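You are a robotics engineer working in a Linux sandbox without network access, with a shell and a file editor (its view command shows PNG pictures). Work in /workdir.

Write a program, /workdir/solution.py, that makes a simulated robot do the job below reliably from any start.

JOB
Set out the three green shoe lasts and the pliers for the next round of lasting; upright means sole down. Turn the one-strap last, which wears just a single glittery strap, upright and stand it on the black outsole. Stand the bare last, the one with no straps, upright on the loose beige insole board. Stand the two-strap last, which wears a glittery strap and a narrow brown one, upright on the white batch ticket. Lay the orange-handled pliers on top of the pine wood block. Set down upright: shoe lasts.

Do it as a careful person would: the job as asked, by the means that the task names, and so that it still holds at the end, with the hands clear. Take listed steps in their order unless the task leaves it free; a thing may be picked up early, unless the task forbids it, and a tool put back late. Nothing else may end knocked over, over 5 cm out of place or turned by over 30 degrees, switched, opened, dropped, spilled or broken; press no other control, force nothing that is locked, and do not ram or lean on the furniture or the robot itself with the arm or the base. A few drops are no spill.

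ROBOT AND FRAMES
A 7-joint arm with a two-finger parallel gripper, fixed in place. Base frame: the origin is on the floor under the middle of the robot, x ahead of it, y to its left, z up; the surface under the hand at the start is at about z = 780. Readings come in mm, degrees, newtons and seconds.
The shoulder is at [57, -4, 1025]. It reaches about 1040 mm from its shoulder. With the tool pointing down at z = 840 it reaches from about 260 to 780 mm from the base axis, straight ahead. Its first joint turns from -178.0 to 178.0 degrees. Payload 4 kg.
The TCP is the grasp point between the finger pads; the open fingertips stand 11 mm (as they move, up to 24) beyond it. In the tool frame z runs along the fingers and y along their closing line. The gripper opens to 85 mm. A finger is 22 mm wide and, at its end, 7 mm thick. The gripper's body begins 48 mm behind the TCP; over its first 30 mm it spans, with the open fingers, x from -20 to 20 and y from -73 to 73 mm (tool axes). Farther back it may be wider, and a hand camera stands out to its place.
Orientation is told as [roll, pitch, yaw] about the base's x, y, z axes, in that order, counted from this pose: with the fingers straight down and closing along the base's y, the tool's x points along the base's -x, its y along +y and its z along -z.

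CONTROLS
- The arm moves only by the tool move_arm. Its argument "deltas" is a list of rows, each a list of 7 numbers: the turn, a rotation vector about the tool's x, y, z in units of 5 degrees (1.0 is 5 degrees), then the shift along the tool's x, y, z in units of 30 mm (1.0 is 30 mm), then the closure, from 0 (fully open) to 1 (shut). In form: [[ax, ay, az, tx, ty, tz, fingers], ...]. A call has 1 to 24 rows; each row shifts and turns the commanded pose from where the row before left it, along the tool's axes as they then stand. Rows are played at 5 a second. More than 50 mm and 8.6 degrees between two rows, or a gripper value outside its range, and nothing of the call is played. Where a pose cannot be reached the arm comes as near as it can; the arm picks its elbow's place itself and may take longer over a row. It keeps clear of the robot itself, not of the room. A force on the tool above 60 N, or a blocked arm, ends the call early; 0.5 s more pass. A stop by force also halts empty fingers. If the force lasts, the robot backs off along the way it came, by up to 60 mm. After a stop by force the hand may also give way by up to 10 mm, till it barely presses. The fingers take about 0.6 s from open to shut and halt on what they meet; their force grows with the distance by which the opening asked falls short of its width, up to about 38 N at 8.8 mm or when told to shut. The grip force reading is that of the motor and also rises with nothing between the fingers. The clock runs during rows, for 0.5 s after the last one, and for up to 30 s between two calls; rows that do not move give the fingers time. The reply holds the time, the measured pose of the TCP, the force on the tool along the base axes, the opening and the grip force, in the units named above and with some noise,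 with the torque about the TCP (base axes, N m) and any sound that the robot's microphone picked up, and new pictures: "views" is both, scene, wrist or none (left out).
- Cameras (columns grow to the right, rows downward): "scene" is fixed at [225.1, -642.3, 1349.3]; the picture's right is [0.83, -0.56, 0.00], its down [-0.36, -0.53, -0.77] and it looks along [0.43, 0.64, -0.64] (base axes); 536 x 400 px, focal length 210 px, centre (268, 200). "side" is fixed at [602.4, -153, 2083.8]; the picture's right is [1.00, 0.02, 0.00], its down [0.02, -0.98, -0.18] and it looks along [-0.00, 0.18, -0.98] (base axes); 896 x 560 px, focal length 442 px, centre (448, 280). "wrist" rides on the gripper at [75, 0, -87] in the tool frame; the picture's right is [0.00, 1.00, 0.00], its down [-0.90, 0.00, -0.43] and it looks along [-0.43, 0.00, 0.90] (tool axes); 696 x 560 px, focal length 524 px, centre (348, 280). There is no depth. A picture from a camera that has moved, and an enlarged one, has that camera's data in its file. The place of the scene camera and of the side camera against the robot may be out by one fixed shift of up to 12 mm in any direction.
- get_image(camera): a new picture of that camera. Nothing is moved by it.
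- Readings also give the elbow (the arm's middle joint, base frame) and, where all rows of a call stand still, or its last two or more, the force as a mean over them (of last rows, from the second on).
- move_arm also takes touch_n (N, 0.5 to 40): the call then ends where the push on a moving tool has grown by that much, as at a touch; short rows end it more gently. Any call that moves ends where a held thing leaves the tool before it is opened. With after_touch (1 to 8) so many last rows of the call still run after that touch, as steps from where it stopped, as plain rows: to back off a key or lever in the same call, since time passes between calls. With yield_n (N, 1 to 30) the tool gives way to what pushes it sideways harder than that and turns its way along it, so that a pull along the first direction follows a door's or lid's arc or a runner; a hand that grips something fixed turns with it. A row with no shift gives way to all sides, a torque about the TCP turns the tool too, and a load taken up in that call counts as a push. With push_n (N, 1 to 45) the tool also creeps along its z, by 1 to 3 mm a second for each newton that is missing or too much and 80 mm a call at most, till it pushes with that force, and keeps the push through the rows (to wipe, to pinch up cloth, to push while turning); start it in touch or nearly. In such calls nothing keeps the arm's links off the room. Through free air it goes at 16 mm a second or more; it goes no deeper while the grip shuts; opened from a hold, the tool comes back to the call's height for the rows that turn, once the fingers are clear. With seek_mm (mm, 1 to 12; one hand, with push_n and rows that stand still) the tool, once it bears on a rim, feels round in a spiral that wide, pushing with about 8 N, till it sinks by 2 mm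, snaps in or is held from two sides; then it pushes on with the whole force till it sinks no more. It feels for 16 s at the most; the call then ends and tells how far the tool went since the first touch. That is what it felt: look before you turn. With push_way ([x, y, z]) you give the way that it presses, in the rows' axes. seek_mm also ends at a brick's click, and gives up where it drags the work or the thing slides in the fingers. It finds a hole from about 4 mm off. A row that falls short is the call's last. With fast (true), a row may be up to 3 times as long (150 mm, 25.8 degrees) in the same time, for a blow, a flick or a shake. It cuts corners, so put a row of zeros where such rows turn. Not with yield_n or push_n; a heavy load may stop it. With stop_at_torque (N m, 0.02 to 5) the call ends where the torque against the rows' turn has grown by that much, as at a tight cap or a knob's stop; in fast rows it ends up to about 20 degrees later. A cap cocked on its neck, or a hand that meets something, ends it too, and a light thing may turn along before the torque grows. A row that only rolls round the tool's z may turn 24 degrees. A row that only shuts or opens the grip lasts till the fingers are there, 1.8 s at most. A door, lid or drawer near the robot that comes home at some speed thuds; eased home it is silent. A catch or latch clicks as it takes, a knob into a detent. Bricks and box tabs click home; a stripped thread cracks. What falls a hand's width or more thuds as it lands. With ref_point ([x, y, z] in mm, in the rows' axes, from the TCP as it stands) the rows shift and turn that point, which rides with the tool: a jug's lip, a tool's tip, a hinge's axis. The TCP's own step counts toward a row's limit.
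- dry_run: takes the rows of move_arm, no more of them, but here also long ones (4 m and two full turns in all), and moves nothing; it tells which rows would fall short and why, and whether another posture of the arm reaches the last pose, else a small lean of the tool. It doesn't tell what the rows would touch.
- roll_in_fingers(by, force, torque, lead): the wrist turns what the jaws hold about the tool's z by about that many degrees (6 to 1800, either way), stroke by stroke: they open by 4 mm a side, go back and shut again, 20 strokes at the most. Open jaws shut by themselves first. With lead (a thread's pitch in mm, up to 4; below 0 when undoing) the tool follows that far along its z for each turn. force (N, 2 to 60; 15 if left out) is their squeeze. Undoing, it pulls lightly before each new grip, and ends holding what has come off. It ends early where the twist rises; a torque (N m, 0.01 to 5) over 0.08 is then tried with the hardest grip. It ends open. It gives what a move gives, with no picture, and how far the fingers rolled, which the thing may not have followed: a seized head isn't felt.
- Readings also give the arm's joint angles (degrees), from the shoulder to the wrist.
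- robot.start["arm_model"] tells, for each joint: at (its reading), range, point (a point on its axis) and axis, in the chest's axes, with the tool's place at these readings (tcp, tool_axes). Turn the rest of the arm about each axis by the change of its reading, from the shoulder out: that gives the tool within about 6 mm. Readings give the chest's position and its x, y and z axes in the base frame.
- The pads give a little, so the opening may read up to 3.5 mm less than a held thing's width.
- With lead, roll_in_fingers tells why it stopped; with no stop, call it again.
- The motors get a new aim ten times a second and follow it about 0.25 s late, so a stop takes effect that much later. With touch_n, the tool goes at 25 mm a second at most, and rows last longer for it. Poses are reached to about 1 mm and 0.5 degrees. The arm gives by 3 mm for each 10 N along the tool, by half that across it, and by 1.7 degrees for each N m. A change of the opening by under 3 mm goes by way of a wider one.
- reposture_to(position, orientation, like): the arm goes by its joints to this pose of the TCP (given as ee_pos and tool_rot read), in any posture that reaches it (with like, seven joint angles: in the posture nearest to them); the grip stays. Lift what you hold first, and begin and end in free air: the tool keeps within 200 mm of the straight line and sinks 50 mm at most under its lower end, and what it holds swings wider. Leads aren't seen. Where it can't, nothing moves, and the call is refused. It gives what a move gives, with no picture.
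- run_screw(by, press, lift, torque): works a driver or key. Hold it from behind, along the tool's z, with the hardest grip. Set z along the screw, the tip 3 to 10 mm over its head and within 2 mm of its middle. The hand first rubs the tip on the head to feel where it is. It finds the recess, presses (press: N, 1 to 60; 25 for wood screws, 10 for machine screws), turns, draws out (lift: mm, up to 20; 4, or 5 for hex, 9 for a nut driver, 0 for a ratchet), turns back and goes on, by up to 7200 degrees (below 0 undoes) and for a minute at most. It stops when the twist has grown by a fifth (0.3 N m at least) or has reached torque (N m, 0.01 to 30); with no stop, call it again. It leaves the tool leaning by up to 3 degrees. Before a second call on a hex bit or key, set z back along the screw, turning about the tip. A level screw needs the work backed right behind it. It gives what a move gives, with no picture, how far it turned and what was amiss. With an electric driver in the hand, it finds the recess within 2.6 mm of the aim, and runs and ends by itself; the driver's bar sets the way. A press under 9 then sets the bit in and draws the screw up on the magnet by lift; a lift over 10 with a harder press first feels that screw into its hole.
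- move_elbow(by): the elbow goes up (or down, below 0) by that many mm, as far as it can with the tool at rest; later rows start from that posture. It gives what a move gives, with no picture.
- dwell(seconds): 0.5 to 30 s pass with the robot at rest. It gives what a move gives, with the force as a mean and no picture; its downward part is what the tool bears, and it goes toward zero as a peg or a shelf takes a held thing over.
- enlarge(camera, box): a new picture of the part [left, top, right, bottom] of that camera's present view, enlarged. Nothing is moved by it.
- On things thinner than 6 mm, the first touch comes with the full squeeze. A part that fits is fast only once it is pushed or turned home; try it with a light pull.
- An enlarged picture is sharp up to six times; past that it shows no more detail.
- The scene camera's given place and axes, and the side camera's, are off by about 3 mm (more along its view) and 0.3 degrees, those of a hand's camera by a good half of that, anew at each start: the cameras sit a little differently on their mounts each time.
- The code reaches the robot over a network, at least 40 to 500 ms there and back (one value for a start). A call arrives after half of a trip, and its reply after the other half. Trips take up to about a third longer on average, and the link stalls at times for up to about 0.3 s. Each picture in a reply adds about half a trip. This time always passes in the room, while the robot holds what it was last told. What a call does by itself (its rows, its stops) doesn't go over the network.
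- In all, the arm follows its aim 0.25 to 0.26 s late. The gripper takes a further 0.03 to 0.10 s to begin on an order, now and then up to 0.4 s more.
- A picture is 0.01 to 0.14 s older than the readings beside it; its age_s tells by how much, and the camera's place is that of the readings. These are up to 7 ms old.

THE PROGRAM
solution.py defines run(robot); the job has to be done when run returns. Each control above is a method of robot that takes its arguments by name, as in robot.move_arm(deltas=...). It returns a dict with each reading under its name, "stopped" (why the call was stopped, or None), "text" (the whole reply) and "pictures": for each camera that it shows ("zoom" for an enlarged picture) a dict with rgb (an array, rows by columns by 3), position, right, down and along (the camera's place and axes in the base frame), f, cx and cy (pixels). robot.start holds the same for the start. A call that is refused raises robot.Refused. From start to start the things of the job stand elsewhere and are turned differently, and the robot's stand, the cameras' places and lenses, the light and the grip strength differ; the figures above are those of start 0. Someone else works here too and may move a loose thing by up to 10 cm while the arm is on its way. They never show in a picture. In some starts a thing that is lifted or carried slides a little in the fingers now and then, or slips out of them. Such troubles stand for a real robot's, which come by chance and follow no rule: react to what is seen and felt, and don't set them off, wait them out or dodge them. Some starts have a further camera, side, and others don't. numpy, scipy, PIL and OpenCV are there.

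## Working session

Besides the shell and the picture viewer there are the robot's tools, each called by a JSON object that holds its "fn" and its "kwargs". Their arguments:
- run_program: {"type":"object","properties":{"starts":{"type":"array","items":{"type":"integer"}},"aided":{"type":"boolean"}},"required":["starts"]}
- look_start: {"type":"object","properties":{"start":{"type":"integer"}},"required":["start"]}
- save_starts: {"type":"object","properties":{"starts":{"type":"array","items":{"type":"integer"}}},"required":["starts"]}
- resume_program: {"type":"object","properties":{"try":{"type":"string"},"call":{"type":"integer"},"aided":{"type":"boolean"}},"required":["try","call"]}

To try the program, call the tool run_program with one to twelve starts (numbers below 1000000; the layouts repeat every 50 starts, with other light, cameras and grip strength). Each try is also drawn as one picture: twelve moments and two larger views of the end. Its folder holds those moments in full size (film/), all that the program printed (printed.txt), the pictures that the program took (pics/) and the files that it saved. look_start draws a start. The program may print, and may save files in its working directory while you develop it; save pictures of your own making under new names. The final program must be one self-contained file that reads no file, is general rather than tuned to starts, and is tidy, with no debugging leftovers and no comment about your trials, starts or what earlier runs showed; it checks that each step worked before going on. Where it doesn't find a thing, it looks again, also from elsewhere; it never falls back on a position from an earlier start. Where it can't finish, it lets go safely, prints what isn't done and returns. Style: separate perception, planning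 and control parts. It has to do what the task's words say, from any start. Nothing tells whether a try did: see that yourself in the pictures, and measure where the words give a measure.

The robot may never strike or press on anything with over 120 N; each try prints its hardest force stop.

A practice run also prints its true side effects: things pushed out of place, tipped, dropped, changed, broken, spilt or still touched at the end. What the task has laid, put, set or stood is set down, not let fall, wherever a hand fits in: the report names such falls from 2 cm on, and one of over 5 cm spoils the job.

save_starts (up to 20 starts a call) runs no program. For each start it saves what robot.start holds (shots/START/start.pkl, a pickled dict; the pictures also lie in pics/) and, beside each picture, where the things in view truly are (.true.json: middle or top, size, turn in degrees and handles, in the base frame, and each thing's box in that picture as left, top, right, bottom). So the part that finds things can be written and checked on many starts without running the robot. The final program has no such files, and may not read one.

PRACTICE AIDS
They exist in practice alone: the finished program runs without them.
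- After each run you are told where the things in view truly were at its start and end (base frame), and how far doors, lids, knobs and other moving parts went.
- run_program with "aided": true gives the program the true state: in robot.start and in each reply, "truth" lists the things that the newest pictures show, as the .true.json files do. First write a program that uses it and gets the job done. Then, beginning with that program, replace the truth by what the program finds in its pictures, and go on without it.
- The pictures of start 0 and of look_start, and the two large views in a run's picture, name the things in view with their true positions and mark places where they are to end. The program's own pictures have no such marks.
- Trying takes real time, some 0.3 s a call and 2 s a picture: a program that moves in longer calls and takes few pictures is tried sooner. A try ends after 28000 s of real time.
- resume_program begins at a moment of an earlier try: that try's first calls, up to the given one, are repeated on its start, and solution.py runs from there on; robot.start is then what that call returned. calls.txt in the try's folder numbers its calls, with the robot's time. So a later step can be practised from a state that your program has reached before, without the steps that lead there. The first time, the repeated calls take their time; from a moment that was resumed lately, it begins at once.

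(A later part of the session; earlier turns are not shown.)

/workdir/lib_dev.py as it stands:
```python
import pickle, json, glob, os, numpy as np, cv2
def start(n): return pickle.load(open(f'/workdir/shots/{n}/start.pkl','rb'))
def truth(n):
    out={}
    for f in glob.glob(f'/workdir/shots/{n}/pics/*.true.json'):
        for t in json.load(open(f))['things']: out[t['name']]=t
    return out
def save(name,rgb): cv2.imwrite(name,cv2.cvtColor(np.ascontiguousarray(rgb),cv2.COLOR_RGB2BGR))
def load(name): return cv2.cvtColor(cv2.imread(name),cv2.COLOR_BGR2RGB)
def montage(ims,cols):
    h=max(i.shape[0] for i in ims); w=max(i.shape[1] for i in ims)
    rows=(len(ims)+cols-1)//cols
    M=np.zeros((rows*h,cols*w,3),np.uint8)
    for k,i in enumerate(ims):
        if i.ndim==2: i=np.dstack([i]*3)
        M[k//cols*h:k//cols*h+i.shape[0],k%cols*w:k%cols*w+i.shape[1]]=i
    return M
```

```bash
cd /workdir; ls -R runs/003_start2; cut -c1-400 runs/003_start2/printed.txt | head -24; cat runs/003_start2/calls.txt; python3 -c "
from lib_dev import *
ims=[load(f) for f in sorted(glob.glob('runs/003_start2/pics/*zoom*.png'))]
save('tmp/m.png',montage(ims,3))"
```

```text
runs/003_start2:
calls.txt
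film
film.png
pics
printed.txt
solution.py

runs/003_start2/film:
00_0s.png
01_0s.png
02_0s.png
03_6s.png
04_6s.png
05_6s.png
06_6s.png
07_6s.png
08_6s.png
09_6s.png
10_6s.png
11_6s.png

runs/003_start2/pics:
000_scene.json
000_scene.png
000_side.json
000_side.png
000_wrist.json
000_wrist.png
001_zoom.json
001_zoom.png
002_zoom.json
002_zoom.png
003_zoom.json
003_zoom.png
004_zoom.json
004_zoom.png
005_zoom.json
005_zoom.png
/workdir/runs/003_start2 ['.link', 'solution.py', 'printed.txt', 'pics'] ['Refused', 'start']
[{'name': 'one-strap shoe last', 'centre': [731.0, 389.0, 812.0], 'size': [243.0, 88.0, 103.0], 'yaw': -116.0, 'tilt': 103, 'foot_top_z': [744.0, 879.0]}, {'name': 'right outsole', 'centre': [431.0, 107.0, 782.0], 'size': [243.0, 82.0, 4.0], 'yaw': 111.0, 'tilt': 0, 'foot_top_z': [780.0, 784.0]}, {'name': 'left-foot bare last', 'centre': [351.0, 602.0, 830.0], 'size': [249.0, 90.0, 100.0], 'yaw': 
5.53 times; it has an f, cx and cy of its own
{'position': array([ 398.3,  643.7, 1507.5]), 'right': array([-0.9635,  0.2676,  0.    ]), 'down': array([ 0.2243,  0.8074, -0.5456]), 'along': array([-0.146 , -0.5257, -0.838 ]), 'f': 1045.7, 'cx': 878.6, 'cy': -186.8, 'age_s': 0.07, 'rgb': (400, 536, 3)}
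4.94 times; it has an f, cx and cy of its own
{'position': array([ 398.3,  643.7, 1507.5]), 'right': array([-0.9635,  0.2676,  0.    ]), 'down': array([ 0.2243,  0.8074, -0.5456]), 'along': array([-0.146 , -0.5257, -0.838 ]), 'f': 934.5, 'cx': 218.6, 'cy': -306.2, 'age_s': 0.105, 'rgb': (400, 536, 3)}
5.48 times; it has an f, cx and cy of its own
{'position': array([ 398.3,  643.7, 1507.5]), 'right': array([-0.9635,  0.2676,  0.    ]), 'down': array([ 0.2243,  0.8074, -0.5456]), 'along': array([-0.146 , -0.5257, -0.838 ]), 'f': 1037.0, 'cx': 539.2, 'cy': -147.9, 'age_s': 0.101, 'rgb': (400, 536, 3)}
6.45 times; it has an f, cx and cy of its own
{'position': array([ 398.3,  643.7, 1507.5]), 'right': array([-0.9635,  0.2676,  0.    ]), 'down': array([ 0.2243,  0.8074, -0.5456]), 'along': array([-0.146 , -0.5257, -0.838 ]), 'f': 1220.9, 'cx': 64.8, 'cy': 38.7, 'age_s': 0.116, 'rgb': (400, 536, 3)}
7.55 times; it has an f, cx and cy of its own
{'position': array([ 398.3,  643.7, 1507.5]), 'right': array([-0.9635,  0.2676,  0.    ]), 'down': array([ 0.2243,  0.8074, -0.5456]), 'along': array([-0.146 , -0.5257, -0.838 ]), 'f': 1428.3, 'cx': 1003.8, 'cy': 332.1, 'age_s': 0.125, 'rgb': (400, 536, 3)}
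{'stopped': None, 'text': 'would fall short: row 1 (row 1: joint 4, 6 at its end (1 is at the shoulder); short by 193.0 mm and 0.0 degrees; no clear posture reaches the last pose from here)', 'would fall short': 'row 1 (row 1: joint 4, 6 at its end (1 is at the shoulder); short by 193.0 mm and 0.0 degrees; no clear posture reaches the last pose from here)', 'truth': [{'name': 'one-strap shoe last'
{'stopped': None, 'text': "time_s: 6.3\nee_pos: [322.7, -113.8, 1133.0]\ntool_rot: [0.2, -0.5, -30.0]\nft_force: [0.9, 1.2, 1.4]\nwrist_torque: [0.01, 0.02, 0.02]\nfinger_gap: 85.2\nfinger_force: 0.0\njoint angles: [59.1, 27.3, 123.0, 96.0, -23.3, 98.6, -146.7]\nelbow: [176.3, 163.3, 1397.1]\njoints allow a turn about the tool's z of: [50.0, -350.0]\nchest position: [-0.0, -0.1, 1024.7]\nchest axe
1 0.3 s enlarge
2 0.8 s enlarge
3 1.3 s enlarge
4 1.8 s enlarge
5 2.3 s enlarge
6 2.8 s dry_run
7 6.3 s move_arm
```

View /workdir/tmp/m.png

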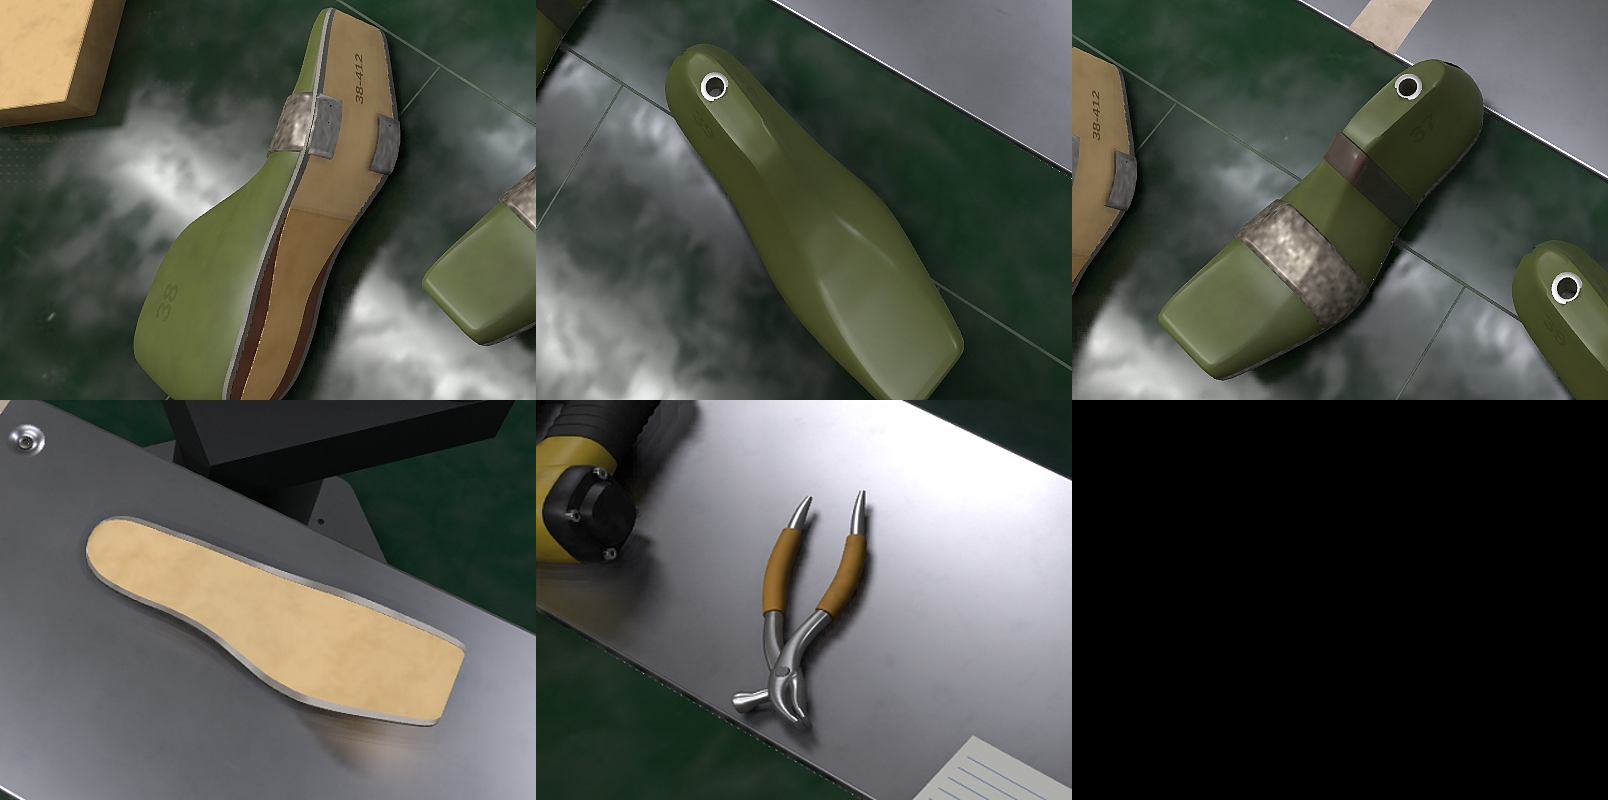

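```bash
cd /workdir; cat > kin.py <<'E'
import numpy as np
from scipy.spatial.transform import Rotation as Rot
DOWN=np.diag([-1.,1.,-1.])
def rot(v): return Rot.from_rotvec(v).as_matrix()
def rotz(d): return rot([0,0,np.radians(d)])
def rpy2R(r): return Rot.from_euler('xyz',r,degrees=True).as_matrix()@DOWN
def R2rpy(R): return Rot.from_matrix(R@DOWN.T).as_euler('xyz',degrees=True)
class Kin:
    def __init__(s,start):
        m=start['arm_model']; C=np.array(start['chest axes']).T; o=np.array(start['chest position'])
        s.at=np.radians(m['at']); s.lim=np.radians(m['range'])
        s.pt=np.array(m['point'])@C.T+o; s.ax=np.array(m['axis'])@C.T; s.ax/=np.linalg.norm(s.ax,axis=1)[:,None]
        s.p0=C@np.array(m['tcp'])+o; s.R0=C@np.array(m['tool_axes']).T
        s.K=[np.array([[0,-a[2],a[1]],[a[2],0,-a[0]],[-a[1],a[0],0]]) for a in s.ax]
    def fk(s,q):
        R=np.eye(3); t=np.zeros(3); P=[];A=[]
        for i in range(7):
            P.append(R@s.pt[i]+t); A.append(R@s.ax[i])
            d=q[i]-s.at[i]; K=s.K[i]; Ri=np.eye(3)+np.sin(d)*K+(1-np.cos(d))*K@K
            t=t+R@(s.pt[i]-Ri@s.pt[i]); R=R@Ri
        return R@s.p0+t,R@s.R0,np.array(P),np.array(A)
    def ik(s,p,R,q,it=60,margin=np.radians(3)):
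        q=np.array(q,float)
        for _ in range(it):
            pp,RR,P,A=s.fk(q)
            e=np.r_[(p-pp)/300,Rot.from_matrix(R@RR.T).as_rotvec()]
            if np.linalg.norm(e)<1e-3: return q
            J=np.vstack([np.cross(A,pp-P).T/300,A.T])
            dq=J.T@np.linalg.solve(J@J.T+1e-3*np.eye(6),e)
            q=np.clip(q+dq*min(1,.5/np.abs(dq).max()),s.lim[:,0]+margin,s.lim[:,1]-margin)
        return None
E
python3 -c "
from lib_dev import *; from kin import *
np.set_printoptions(precision=1,suppress=True,linewidth=150)
for n in range(0,30,3):
    s=start(n); print(n,s['joint angles'],s['elbow'],s['ee_pos'],s['tool_rot'])
k=Kin(start(0))
for q in [[0,0,0,0,0,0,0],[0,30,0,90,0,0,0],[0,30,0,90,0,60,0],[0,30,180,90,0,60,0],[0,30,90,90,0,60,0],[0,30,-90,90,0,60,0]]:
    p,R,P,A=k.fk(np.radians(q)); print(q,p,R2rpy(R),P[3],P[5])
for n in range(1,30,4):
    s=start(n); p,R,P,A=k.fk(np.radians(s['joint angles'])); print(p-s['ee_pos'],R2rpy(R)-s['tool_rot'])
"
```

```text
0 [-34.4, 33.2, -74.5, 82.1, 31.9, 88.2, 141.7] [238.4, -135.4, 1379.9] [483.8, 63.4, 1064.7] [0.0, -0.1, -0.1]
3 [-30.6, 34.9, -71.1, 78.6, 32.7, 88.9, 142.5] [257.5, -129.4, 1374.8] [503.9, 67.8, 1061.5] [0.0, 0.0, 0.1]
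6 [-67.9, 17.0, 2.3, 80.5, -0.7, 82.5, -109.8] [99.9, -117.7, 1424.3] [213.0, -407.3, 1076.6] [0.0, 0.0, 0.0]
9 [37.1, 15.7, -8.1, 90.0, 2.3, 74.4, 134.5] [155.5, 67.1, 1431.3] [360.9, 284.9, 1036.5] [0.0, 0.0, 0.0]
12 [17.6, 26.7, -22.0, 69.7, 9.7, 85.3, 141.7] [238.9, 50.3, 1403.5] [482.2, 250.9, 1067.7] [0.0, 0.0, 0.0]
15 [-20.5, 13.7, 25.9, 77.5, -5.9, 90.2, -134.2] [152.7, -40.2, 1431.6] [377.6, -262.4, 1123.7] [0.0, 0.0, 0.0]
18 [109.2, -33.2, 66.5, 90.5, 31.0, 102.1, 140.6] [141.9, -208.9, 1379.5] [376.2, -11.0, 1139.8] [0.0, 0.0, 0.0]
21 [62.9, 4.3, -0.6, 86.5, 0.0, 89.2, 116.5] [80.0, 23.6, 1445.0] [213.3, 310.2, 1130.3] [0.0, 0.0, 0.0]
24 [59.4, 18.2, -3.0, 80.7, 1.0, 81.1, 117.6] [130.0, 109.9, 1424.4] [269.5, 388.7, 1066.6] [0.0, 0.0, 0.1]
27 [54.8, 34.3, 96.1, 85.9, -34.3, 96.7, -142.0] [207.8, 193.3, 1366.1] [460.1, 2.8, 1092.8] [0.0, -0.1, 0.1]
[0, 0, 0, 0, 0, 0, 0] [  60.1    1.3 2069.4] [180.   0.  -0.] [  60.1   -5.4 1445.5] [  60.     1.1 1759.9]
[0, 30, 0, 90, 0, 0, 0] [ 810.8    1.1 1077.1] [  0.  60. 180.] [ 270.4   -5.5 1389.1] [ 542.8    1.  1231.9]
[0, 30, 0, 90, 0, 60, 0] [542.7   1.2 922.4] [  0.  -0. 180.] [ 270.4   -5.5 1389.1] [ 542.8    1.  1231.9]
[0, 30, 180, 90, 0, 60, 0] [-270.   -24.8 1391.7] [ 0. 60. -0.] [ 270.3  -18.2 1389.2] [  -1.9  -24.7 1546.5]
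[0, 30, 90, 90, 0, 60, 0] [ 147.6 -481.  1150.5] [ 33.7  25.7 106.1] [ 275.9  -11.9 1385.9] [ 281.5 -326.3 1382.7]
[0, 30, -90, 90, 0, 60, 0] [ 125.1  457.4 1163.6] [ -33.7   25.7 -106.1] [ 264.8  -11.8 1392.3] [ 259.3  302.6 1395.7]
[-0.4 -0.1 -0.3] [-0.1  0.1  0.1]
[-0.1  0.1  0.3] [ 0.  -0.1 -0. ]
[ 0.5 -0.2  0.1] [ 0.  -0.1  0. ]
[-0.  -0.8  0.3] [-0.1 -0.   0.1]
[ 0.1 -0.6 -0. ] [ 0.   0.  -0.1]
[-0.  -0.2  0.2] [ 0.  0. -0.]
[-0.   0.2  0.6] [ 0.1 -0.   0.1]
[-0.2  0.5  0.3] [0.  0.  0.1]
```

```bash
cd /workdir; cat > devarm.py <<'E'
import numpy as np, pickle
from kin import *
CAM_P=np.array([75.,0,-87]); a=np.arcsin(0.433)
CAM_R=np.array([[0,1,0],[-np.cos(a),0,-np.sin(a)],[-np.sin(a),0,np.cos(a)]]).T  # columns right, down, along in tool
def proj(pic,P):
    d=np.asarray(P,float)-pic['position']; z=d@pic['along']
    return np.stack([pic['cx']+pic['f']*(d@pic['right'])/z,pic['cy']+pic['f']*(d@pic['down'])/z],-1),z
def campose(c,t,down):
    al=(t-c)/np.linalg.norm(t-c); d=down-al*(down@al); d/=np.linalg.norm(d); r=np.cross(d,al)
    R=np.c_[r,d,al]@CAM_R.T
    return c-R@CAM_P,R
class Arm:
    def __init__(s,robot):
        s.r=robot; s.k=Kin(robot.start); s.take(robot.start); s.grip=0.
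    def take(s,o):
        s.o=o
        if 'ee_pos' in o: s.p=np.array(o['ee_pos']); s.R=rpy2R(o['tool_rot']); s.q=np.radians(o['joint angles'])
        return o
    def solve(s,p,R):
        az=np.arctan2(p[1],p[0]); best=None
        for q7 in (0,2,-2):
          for q3 in (0,.8,-.8):
            for q6 in (1,-1):
              q=s.k.ik(p,R,[az,.7,q3,1.2,0,q6,q7])
              if q is None: continue
              P=s.k.fk(q)[2]
              if P[3,2]<1080 or P[5,2]<930 or q[1]<-.3: continue
              c=abs(q[2])+.3*abs(q[4])+.2*abs(q[6])
              if best is None or c<best[0]: best=(c,q)
          if best and best[0]<1: break
        return None if best is None else best[1]
    def goto(s,p,R):
        q=s.solve(p,R)
        if q is None: return None
        try: return s.take(s.r.reposture_to(position=list(map(float,p)),orientation=list(map(float,R2rpy(R))),like=list(map(float,np.degrees(q)))))
        except s.r.Refused as e: print('refused',e); return None
    def line(s,p=None,R=None,grip=None,step=30,turn=6,hold=0,**kw):
        p=s.p if p is None else np.array(p,float); R=s.R if R is None else R
        g0=s.grip; g1=g0 if grip is None else grip
        w=Rot.from_matrix(s.R.T@R).as_rotvec()
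        n=max(1,int(np.ceil(max(np.linalg.norm(p-s.p)/step,np.degrees(np.linalg.norm(w))/turn))))
        rows=[[*(np.degrees(w)/n/5),*((s.R@rot(w*i/n)).T@(p-s.p)/n/30),g1] for i in range(n)]+[[0]*6+[g1]]*hold
        s.grip=g1
        for i in range(0,len(rows),24):
            o=s.take(s.r.move_arm(deltas=[list(map(float,r)) for r in rows[i:i+24]],**kw))
            if o['stopped']: print('stopped',o['stopped']); break
        return o
E
cat > solution.py <<'E'
import sys; sys.path.insert(0,'/workdir')
from devarm import *
def run(robot):
    A=Arm(robot); T={t['name']:t for t in robot.start['truth']}; log=[]
    for n in ['left-foot bare last','two-strap shoe last','one-strap shoe last','left insole board']:
        t=np.array(T[n]['centre']); yaw=T[n]['yaw']
        views=[(90,np.degrees(np.arctan2(t[1],t[0]))+180-yaw,450)]+[(50,a,430) for a in range(0,360,60)]+[(20,a,520) for a in range(0,360,30)]
        for el,az,d in views:
            u=np.array([np.cos(np.radians(az+yaw)),np.sin(np.radians(az+yaw)),0])
            c=t+d*(u*np.cos(np.radians(el))+np.array([0,0,np.sin(np.radians(el))]))
            for down in ([u*np.sin(np.radians(el))-np.array([0,0,np.cos(np.radians(el))])]):
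                p,R=campose(c,t,down)
                if p[2]<950:
                    c[2]+=950-p[2]; p,R=campose(c,t,down)
                if np.hypot(p[0],p[1])<250: continue
                o=A.goto(p,R)
                if o is None: continue
                if o['stopped']: print(o['text']); return
                r=150*524/d
                o=robot.enlarge(camera='wrist',box=[int(348-r),int(280-r*.8),int(348+r),int(280+r*.8)])
                log.append((n,el,az,o['pictures']['zoom'],T[n])); print(n,el,az,A.o['time_s'],np.round(A.p-p,1))
    pickle.dump(log,open('scan.pkl','wb'))
E
```

```text
(no output)
```

{"fn": "run_program", "kwargs": {"starts": [24], "aided": true}}

```text
start 24: the program ran to its end; ended at 156 s after 28 calls; force stops 0; side effects: none; picture: runs/004_start24/film.png
truly, at the start (base frame, mm): one-strap shoe last middle [731.0, 389.0, 812.0], turned -116.0 degrees; right outsole middle [409.0, 81.0, 782.0], turned -45.0 degrees; left-foot bare last middle [426.0, 523.0, 830.0], turned -37.0 degrees; left insole board middle [62.0, 565.0, 804.0], turned -159.0 degrees; two-strap shoe last middle [330.0, 312.0, 832.0], turned -49.0 degrees; batch ticket middle [548.0, 137.0, 781.0], turned 21.0 degrees; lasting pliers middle [705.0, -6.0, 787.0], turned 148.0 degrees; pine test block middle [863.0, 117.0, 797.0], turned -48.0 degrees
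truly, at the end (base frame, mm): one-strap shoe last middle [731.0, 389.0, 812.0], turned -116.0 degrees; right outsole middle [409.0, 81.0, 782.0], turned -45.0 degrees; left-foot bare last middle [426.0, 523.0, 830.0], turned -37.0 degrees; left insole board middle [62.0, 565.0, 804.0], turned -159.0 degrees; two-strap shoe last middle [330.0, 312.0, 832.0], turned -49.0 degrees; batch ticket middle [548.0, 137.0, 781.0], turned 21.0 degrees; lasting pliers middle [705.0, -6.0, 787.0], turned 148.0 degrees; pine test block middle [863.0, 117.0, 797.0], turned -48.0 degrees
truly, parts that move: pliers handle turns from 0 (shut) to 32 (open) degrees: 1.5 at the start, 1.5 to 1.5 on the way, 1.5 at the end
left-foot bare last 90 267.8360974084277 7.0 [-0.4 -0.2 -0.1]
refused it found no way there; nothing moved
left-foot bare last 50 300 18.6 [ 0.3 -0.1 -0.2]
two-strap shoe last 90 272.3939970107177 31.6 [-0.2  0.4 -0. ]
two-strap shoe last 50 0 39.9 [-0.1 -0.1  0.1]
refused it found no way there; nothing moved
two-strap shoe last 50 300 48.8 [ 0.5  0.1 -0. ]
one-strap shoe last 90 324.01957474419805 62.8 [-0.4 -0.   0.1]
one-strap shoe last 50 0 72.0 [-0.4 -0.   0.4]
one-strap shoe last 50 300 85.7 [ 0.1 -0.4  0.1]
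refused it found no way there; nothing moved
left insole board 50 0 105.1 [ 0.2  0.1 -0. ]
left insole board 50 120 120.2 [-0.3  0.3 -0.3]
left insole board 20 30 138.8 [ 0.3  0.2 -0.2]
refused it found no way there; nothing moved
left insole board 20 120 155.2 [0.3 0.3 0.3]
```

```bash
cd /workdir; cat > solution.py <<'E'
import sys,time; sys.path.insert(0,'/workdir')
from devarm import *
def run(robot):
    A=Arm(robot); T={t['name']:t for t in robot.start['truth']}; log=[]; t0=time.time()
    for n in ['left-foot bare last','two-strap shoe last','one-strap shoe last','left insole board']:
        t=np.array(T[n]['centre']); yaw=T[n]['yaw']
        if np.hypot(t[0],t[1])>750 and 'one' not in n: continue
        views=[(50,a,380) for a in range(0,360,60)]+[(17,a,400) for a in range(0,360,30)]
        for el,az,d in views:
            u=np.array([np.cos(np.radians(az+yaw)),np.sin(np.radians(az+yaw)),0])
            dn=u*np.sin(np.radians(el))-np.array([0,0,np.cos(np.radians(el))]); sd=np.cross(u,[0,0,1])
            for down in (-dn,sd,-sd,dn):
                c=t+d*(u*np.cos(np.radians(el))+np.array([0,0,np.sin(np.radians(el))]))
                p,R=campose(c,t,down)
                if p[2]<935:
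                    c[2]+=935-p[2]; p,R=campose(c,t,down)
                if np.hypot(p[0],p[1])<250: continue
                if A.solve(p,R) is None: continue
                if A.p[2]<1000: A.line(A.p+[0,0,60])
                o=A.goto(p+[0,0,60],R)
                if o is None: continue
                if o['stopped']: print(o['text']); break
                A.line(p,R)
                r=150*524/d
                o=robot.enlarge(camera='wrist',box=[int(348-r),int(280-r*.8),int(348+r),int(280+r*.8)])
                log.append((n,el,az,o['pictures']['zoom'],T[n])); break
        print(n,[(l[1],l[2]) for l in log if l[0]==n],time.time()-t0)
    pickle.dump(log,open('scan.pkl','wb'))
E
```

```text
(no output)
```

{"fn": "run_program", "kwargs": {"starts": [24], "aided": true}}

```text
start 24: the program ran to its end; ended at 474 s after 137 calls; force stops 0; side effects: none; picture: runs/005_start24/film.png
truly, at the start (base frame, mm): one-strap shoe last middle [731.0, 389.0, 812.0], turned -116.0 degrees; right outsole middle [409.0, 81.0, 782.0], turned -45.0 degrees; left-foot bare last middle [426.0, 523.0, 830.0], turned -37.0 degrees; left insole board middle [62.0, 565.0, 804.0], turned -159.0 degrees; two-strap shoe last middle [330.0, 312.0, 832.0], turned -49.0 degrees; batch ticket middle [548.0, 137.0, 781.0], turned 21.0 degrees; lasting pliers middle [705.0, -6.0, 787.0], turned 148.0 degrees; pine test block middle [863.0, 117.0, 797.0], turned -48.0 degrees
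truly, at the end (base frame, mm): one-strap shoe last middle [731.0, 389.0, 812.0], turned -116.0 degrees; right outsole middle [409.0, 81.0, 782.0], turned -45.0 degrees; left-foot bare last middle [426.0, 523.0, 830.0], turned -37.0 degrees; left insole board middle [62.0, 565.0, 804.0], turned -159.0 degrees; two-strap shoe last middle [330.0, 312.0, 832.0], turned -49.0 degrees; batch ticket middle [548.0, 137.0, 781.0], turned 21.0 degrees; lasting pliers middle [705.0, -6.0, 787.0], turned 148.0 degrees; pine test block middle [863.0, 117.0, 797.0], turned -48.0 degrees
truly, parts that move: pliers handle turns from 0 (shut) to 32 (open) degrees: 1.5 at the start, 1.5 to 1.5 on the way, 1.5 at the end; stapler trigger turns from 0 (shut) to 24 (open) degrees: -0 at the start, -0 to -0 on the way, -0 at the end; safety foot slides from 0 (shut) to 5 (open) mm: -0 at the start, -0 to -0 on the way, -0 at the end; magazine cover slides from 0 (shut) to 105 (open) mm: 0 at the start, 0 to 0 on the way, 0 at the end
refused it found no way there; nothing moved
left-foot bare last [(50, 0), (50, 180), (50, 240), (50, 300), (17, 0), (17, 210), (17, 240), (17, 300), (17, 330)] 66.02397727966309
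refused it found no way there; nothing moved
refused it found no way there; nothing moved
refused it found no way there; nothing moved
two-strap shoe last [(50, 0), (50, 180), (50, 240), (50, 300), (17, 0), (17, 180), (17, 240), (17, 300), (17, 330)] 127.51647067070007
one-strap shoe last [(50, 0), (50, 240), (50, 300), (17, 0), (17, 30), (17, 270), (17, 300), (17, 330)] 201.82713270187378
refused it found no way there; nothing moved
refused it found no way there; nothing moved
refused it found no way there; nothing moved
refused it found no way there; nothing moved
refused it found no way there; nothing moved
left insole board [(50, 0), (50, 60), (50, 120), (50, 180), (17, 0), (17, 30), (17, 90), (17, 120), (17, 150)] 283.2410888671875
```

```bash
cd /workdir; python3 -c "
from lib_dev import *
L=pickle.load(open(sorted(glob.glob('runs/*/scan.pkl'))[-1],'rb'))
ims=[]
for n,el,az,p,t in L:
    im=cv2.resize(p['rgb'],(290,233),interpolation=cv2.INTER_AREA); cv2.putText(im,'%s %d %d'%(n[:8],el,az),(2,14),0,.5,(255,255,0),1)
    if el<30: ims.append(im)
save('tmp/m.png',montage(ims,6))"
```

```text
(no output)
```

View /workdir/tmp/m.png

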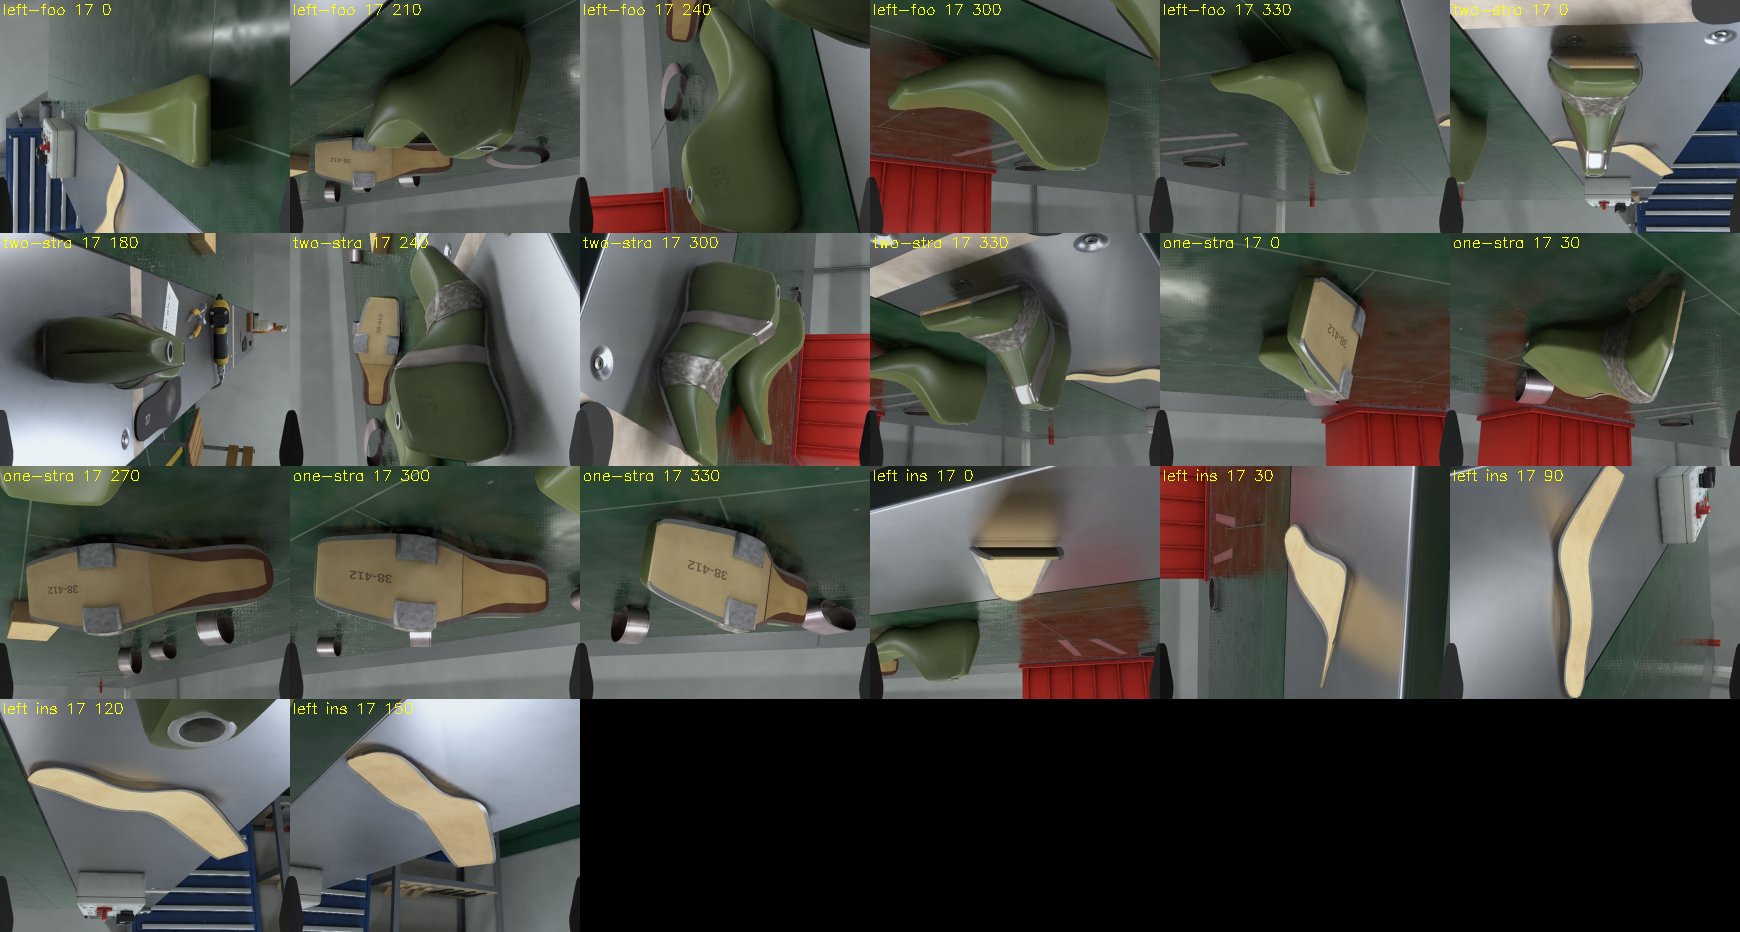

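```bash
cd /workdir; cat > scanlib.py <<'E'
from lib_dev import *; from devarm import *
L=pickle.load(open('runs/005_start24/scan.pkl','rb'))+pickle.load(open('runs/004_start24/scan.pkl','rb'))
def olive(rgb):
    f=cv2.GaussianBlur(rgb.astype(np.float32),(0,0),1.2); r,g,b=f[...,0],f[...,1],f[...,2]
    return ((r-b)/(g+4)>0.08)&((g-r)/(g+4)>0.03)&((g-b)/(g+4)>.2)
E
python3 -c "
from scanlib import *
ims=[]
for i,(n,el,az,p,t) in enumerate(L):
    if 'bare' not in n and not ('one' in n and el>40): continue
    im=np.clip(255*(p['rgb']/255.)**.6,0,255).astype(np.uint8); m=olive(p['rgb'])
    cs,_=cv2.findContours(m.astype(np.uint8),cv2.RETR_LIST,cv2.CHAIN_APPROX_NONE); cv2.drawContours(im,cs,-1,(255,0,255),1)
    im=cv2.resize(im,(348,280),interpolation=cv2.INTER_AREA); cv2.putText(im,'%d %s %d %d'%(i,n[:8],el,az),(2,14),0,.5,(255,255,0),1)
    ims.append(im)
save('tmp/m.png',montage(ims,5))"
```

```text
(no output)
```

View /workdir/tmp/m.png

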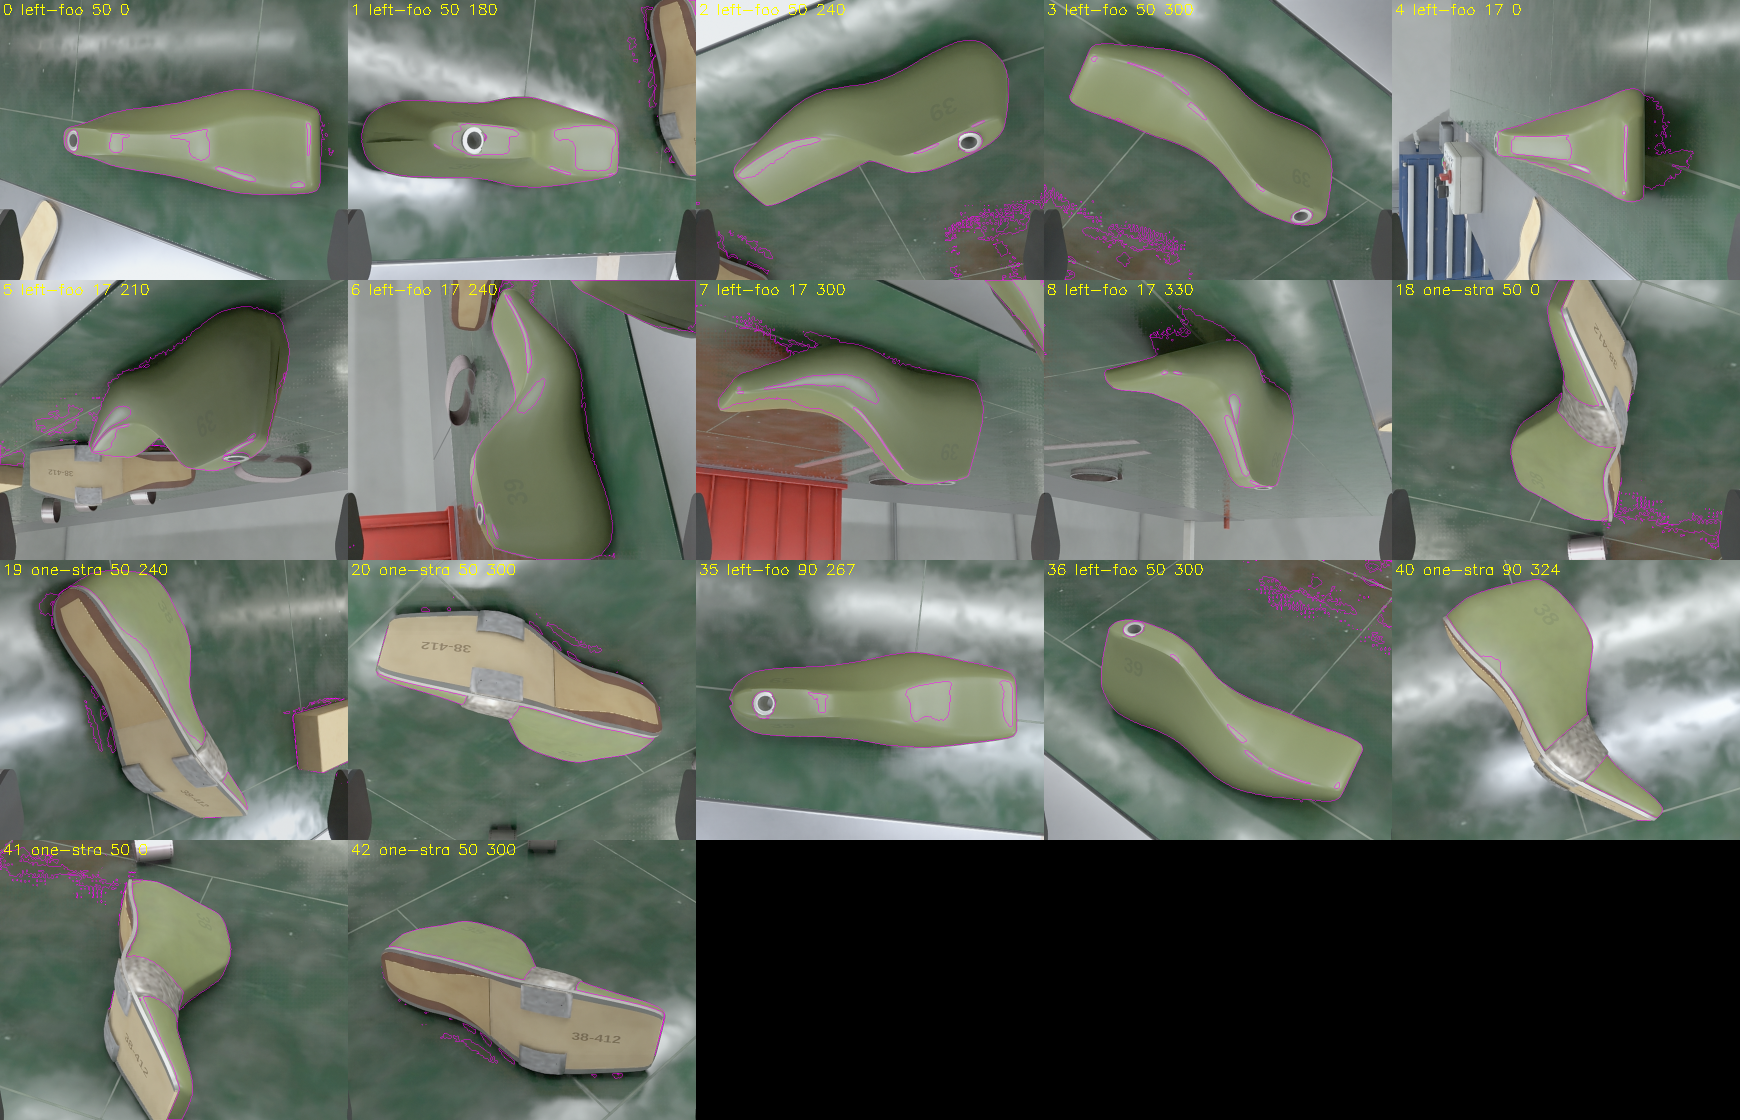

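```bash
cd /workdir; cat > fitlast.py <<'E'
from scanlib import *
from scipy import ndimage as ndi
from scipy.spatial import cKDTree
from scipy.interpolate import PchipInterpolator, CubicSpline
np.set_printoptions(precision=1,suppress=True,linewidth=150)
# columns: xb xt zb zt yb yt w0 w1 w2 w3
P0=np.array([
[-124,-110,2,88,0,0,8,8,6,3],
[-118,-104,1,93,0,0,19,20,16,8],
[-104,-94,0,97,0,0,27,29,24,11],
[-80,-76,3,100,0,0,29,32,26,11],
[-55,-55,6,98,0,0,29,32,26,11],
[-30,-32,6,85,0,0,31,33,26,11],
[-5,-8,3,62,0,0,37,38,29,13],
[20,17,0,48,0,0,43,43,35,19],
[45,40,5,44,0,0,44,44,39,26],
[70,64,17,48,0,0,40,40,37,28],
[95,90,31,55,0,0,34,34,32,26],
[118,114,44,61,0,0,28,28,27,23],
[124,122,49,59,0,0,25,26,25,22]],float)
# ring template: (height fraction, width column, factor)
HALF=[(0,0,.9),(.06,0,1),(.25,1,1),(.58,2,1),(.93,3,1),(1,3,.6)]
def rings(P):
    out=[]
    for sg,seq in ((1,HALF),(-1,HALF[::-1])):
        for h,c,f in seq:
            out.append(np.stack([P[:,0]+h*(P[:,1]-P[:,0]),P[:,4]+h*(P[:,5]-P[:,4])+sg*f*P[:,6+c],P[:,2]+h*(P[:,3]-P[:,2])],-1))
    return np.stack(out,1)
def dense(V,a=6,b=3):
    n,m,_=V.shape
    s=np.linspace(0,n-1,(n-1)*a+1); i=np.minimum(s.astype(int),n-2); f=(s-i)[:,None,None]
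    V=V[i]*(1-f)+V[i+1]*f
    return np.concatenate([V*(1-k/b)+np.roll(V,-1,1)*k/b for k in range(b)],1)
def sil(V,pic):
    uv,_=proj(pic,V); m=np.zeros(pic['rgb'].shape[:2],np.uint8)
    for i in range(len(uv)-1):
        cv2.fillConvexPoly(m,np.round(cv2.convexHull(uv[i:i+2].reshape(-1,2).astype(np.float32))*16).astype(np.int32),1,shift=4)
    return m
def sdf(m): 
    m=m.astype(np.uint8); return cv2.distanceTransform(1-m,cv2.DIST_L2,5)-cv2.distanceTransform(m,cv2.DIST_L2,5)
if __name__=='__main__':
    views=[]
    for n,el,az,p,t in L:
        if 'bare' not in n: continue
        m=olive(p['rgb']).astype(np.uint8); m=cv2.morphologyEx(m,cv2.MORPH_CLOSE,np.ones((5,5))); m=ndi.binary_fill_holes(m)
        d=cv2.GaussianBlur(sdf(m),(0,0),1.5); views.append((p,d,np.gradient(d)))
    R=rotz(t['yaw']) if 0 else None
    t=[l[4] for l in L if 'bare' in l[0]][0]; R=rotz(t['yaw']); o=np.array([*t['centre'][:2],780.])
    B=np.stack([dense(rings(e.reshape(P0.shape))).reshape(-1,3) for e in np.eye(P0.size)],-1)
    B=np.einsum('ij,njk->nik',R,B)
    P=P0.copy(); n=len(P0)
    D2=np.kron(np.diff(np.eye(n),1,axis=0),np.eye(10))
    for it in range(30):
        A=[];b=[]; X=B@P.ravel()+o
        for p,d,(gy,gx) in views:
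            s=sdf(sil(rings(P)@R.T+o,p)); uv,z=proj(p,X)
            ok=(uv[:,0]>3)&(uv[:,0]<692)&(uv[:,1]>3)&(uv[:,1]<556)
            smp=lambda im:ndi.map_coordinates(im,uv[:,::-1].T,order=1,mode='nearest')
            ok&=smp(s)>-1.6
            sy,sx=np.gradient(cv2.GaussianBlur(s,(0,0),2)); nx,ny=smp(sx),smp(sy)
            ok&=(nx*smp(gx)+ny*smp(gy))>.4
            r=smp(d)*z/p['f']
            N=nx[:,None]*p['right']+ny[:,None]*p['down']; ray=X-p['position']; ray/=np.linalg.norm(ray,axis=1)[:,None]
            N-=ray*(N*ray).sum(1)[:,None]; N/=np.linalg.norm(N,axis=1)[:,None]+1e-9
            c=4 if it<10 else 1.5
            w=1/np.sqrt(1+(r/c)**2)**2
            A.append((np.einsum('ni,nik->nk',N,B)*w[:,None])[ok]); b.append((-r*w)[ok])
        A=np.vstack(A); b=np.concatenate(b); dP=(P-P0).ravel()
        W=np.tile([.5,.5,.08,.08,.08,.08,.1,.1,.1,.1],n); W[:2]=.05; W[-10:-8]=.05
        sol=np.linalg.lstsq(np.vstack([A,.25*D2,np.diag(W),.7*np.eye(P.size)]),np.r_[b,-.25*D2@dP,-W*dP,np.zeros(P.size)],rcond=None)[0]
        P+=sol.reshape(P.shape)
    print(np.sqrt(np.mean(b**2)),len(b)); print(P); np.save('bare.npy',P)
    V=rings(P).reshape(-1,3); print(V.min(0),V.max(0))
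    ims=[]
    for p,d,g in views:
        im=np.clip(255*(p['rgb']/255.)**.6,0,255).astype(np.uint8)
        cs,_=cv2.findContours(sil(rings(P)@R.T+o,p),cv2.RETR_LIST,cv2.CHAIN_APPROX_NONE); cv2.drawContours(im,cs,-1,(255,0,255),1)
        ims.append(cv2.resize(im,(400,322),interpolation=cv2.INTER_AREA))
    save('tmp/m.png',montage(ims,4))
E
python3 fitlast.py
```

```text
0.45502935480671913 2920
[[-122.4 -109.6    5.7   86.1    4.     2.8    2.6   18.3   12.9   -0.4]
 [-114.3 -105.1    2.1   90.7    1.9    4.6   19.8   24.2   16.3    5.9]
 [-100.7  -92.8    0.3   94.3    2.2    3.5   27.    29.4   22.1   14.9]
 [ -79.1  -75.2    1.7   97.7    1.8    3.    30.1   31.    22.8   16.5]
 [ -54.2  -52.8    2.6   99.5    1.2    3.4   27.8   32.    23.9   14.9]
 [ -29.6  -31.4    2.2   97.5    0.8    1.7   26.8   33.1   23.6   12.5]
 [  -3.7   -6.7    2.5   78.     1.6   -3.4   34.    37.5   26.6   13.3]
 [  23.2   16.9    1.4   53.4    1.2   -3.2   41.5   42.9   34.5   17.7]
 [  47.7   40.4    2.1   41.7    0.7   -3.7   42.7   45.2   42.2   28.8]
 [  69.    63.9   12.9   44.1   -1.9   -5.2   40.1   42.    39.4   31.7]
 [  94.6   90.2   28.    50.5   -3.8   -7.5   35.6   34.5   34.1   29.4]
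 [ 120.7  116.1   42.5   55.5   -6.6   -8.5   29.3   29.5   29.    27.3]
 [ 125.5  124.3   45.9   57.    -7.3   -8.2   25.8   26.2   25.3   22.7]]
[-122.4  -45.6    0.3] [125.5  44.8  99.5]
```

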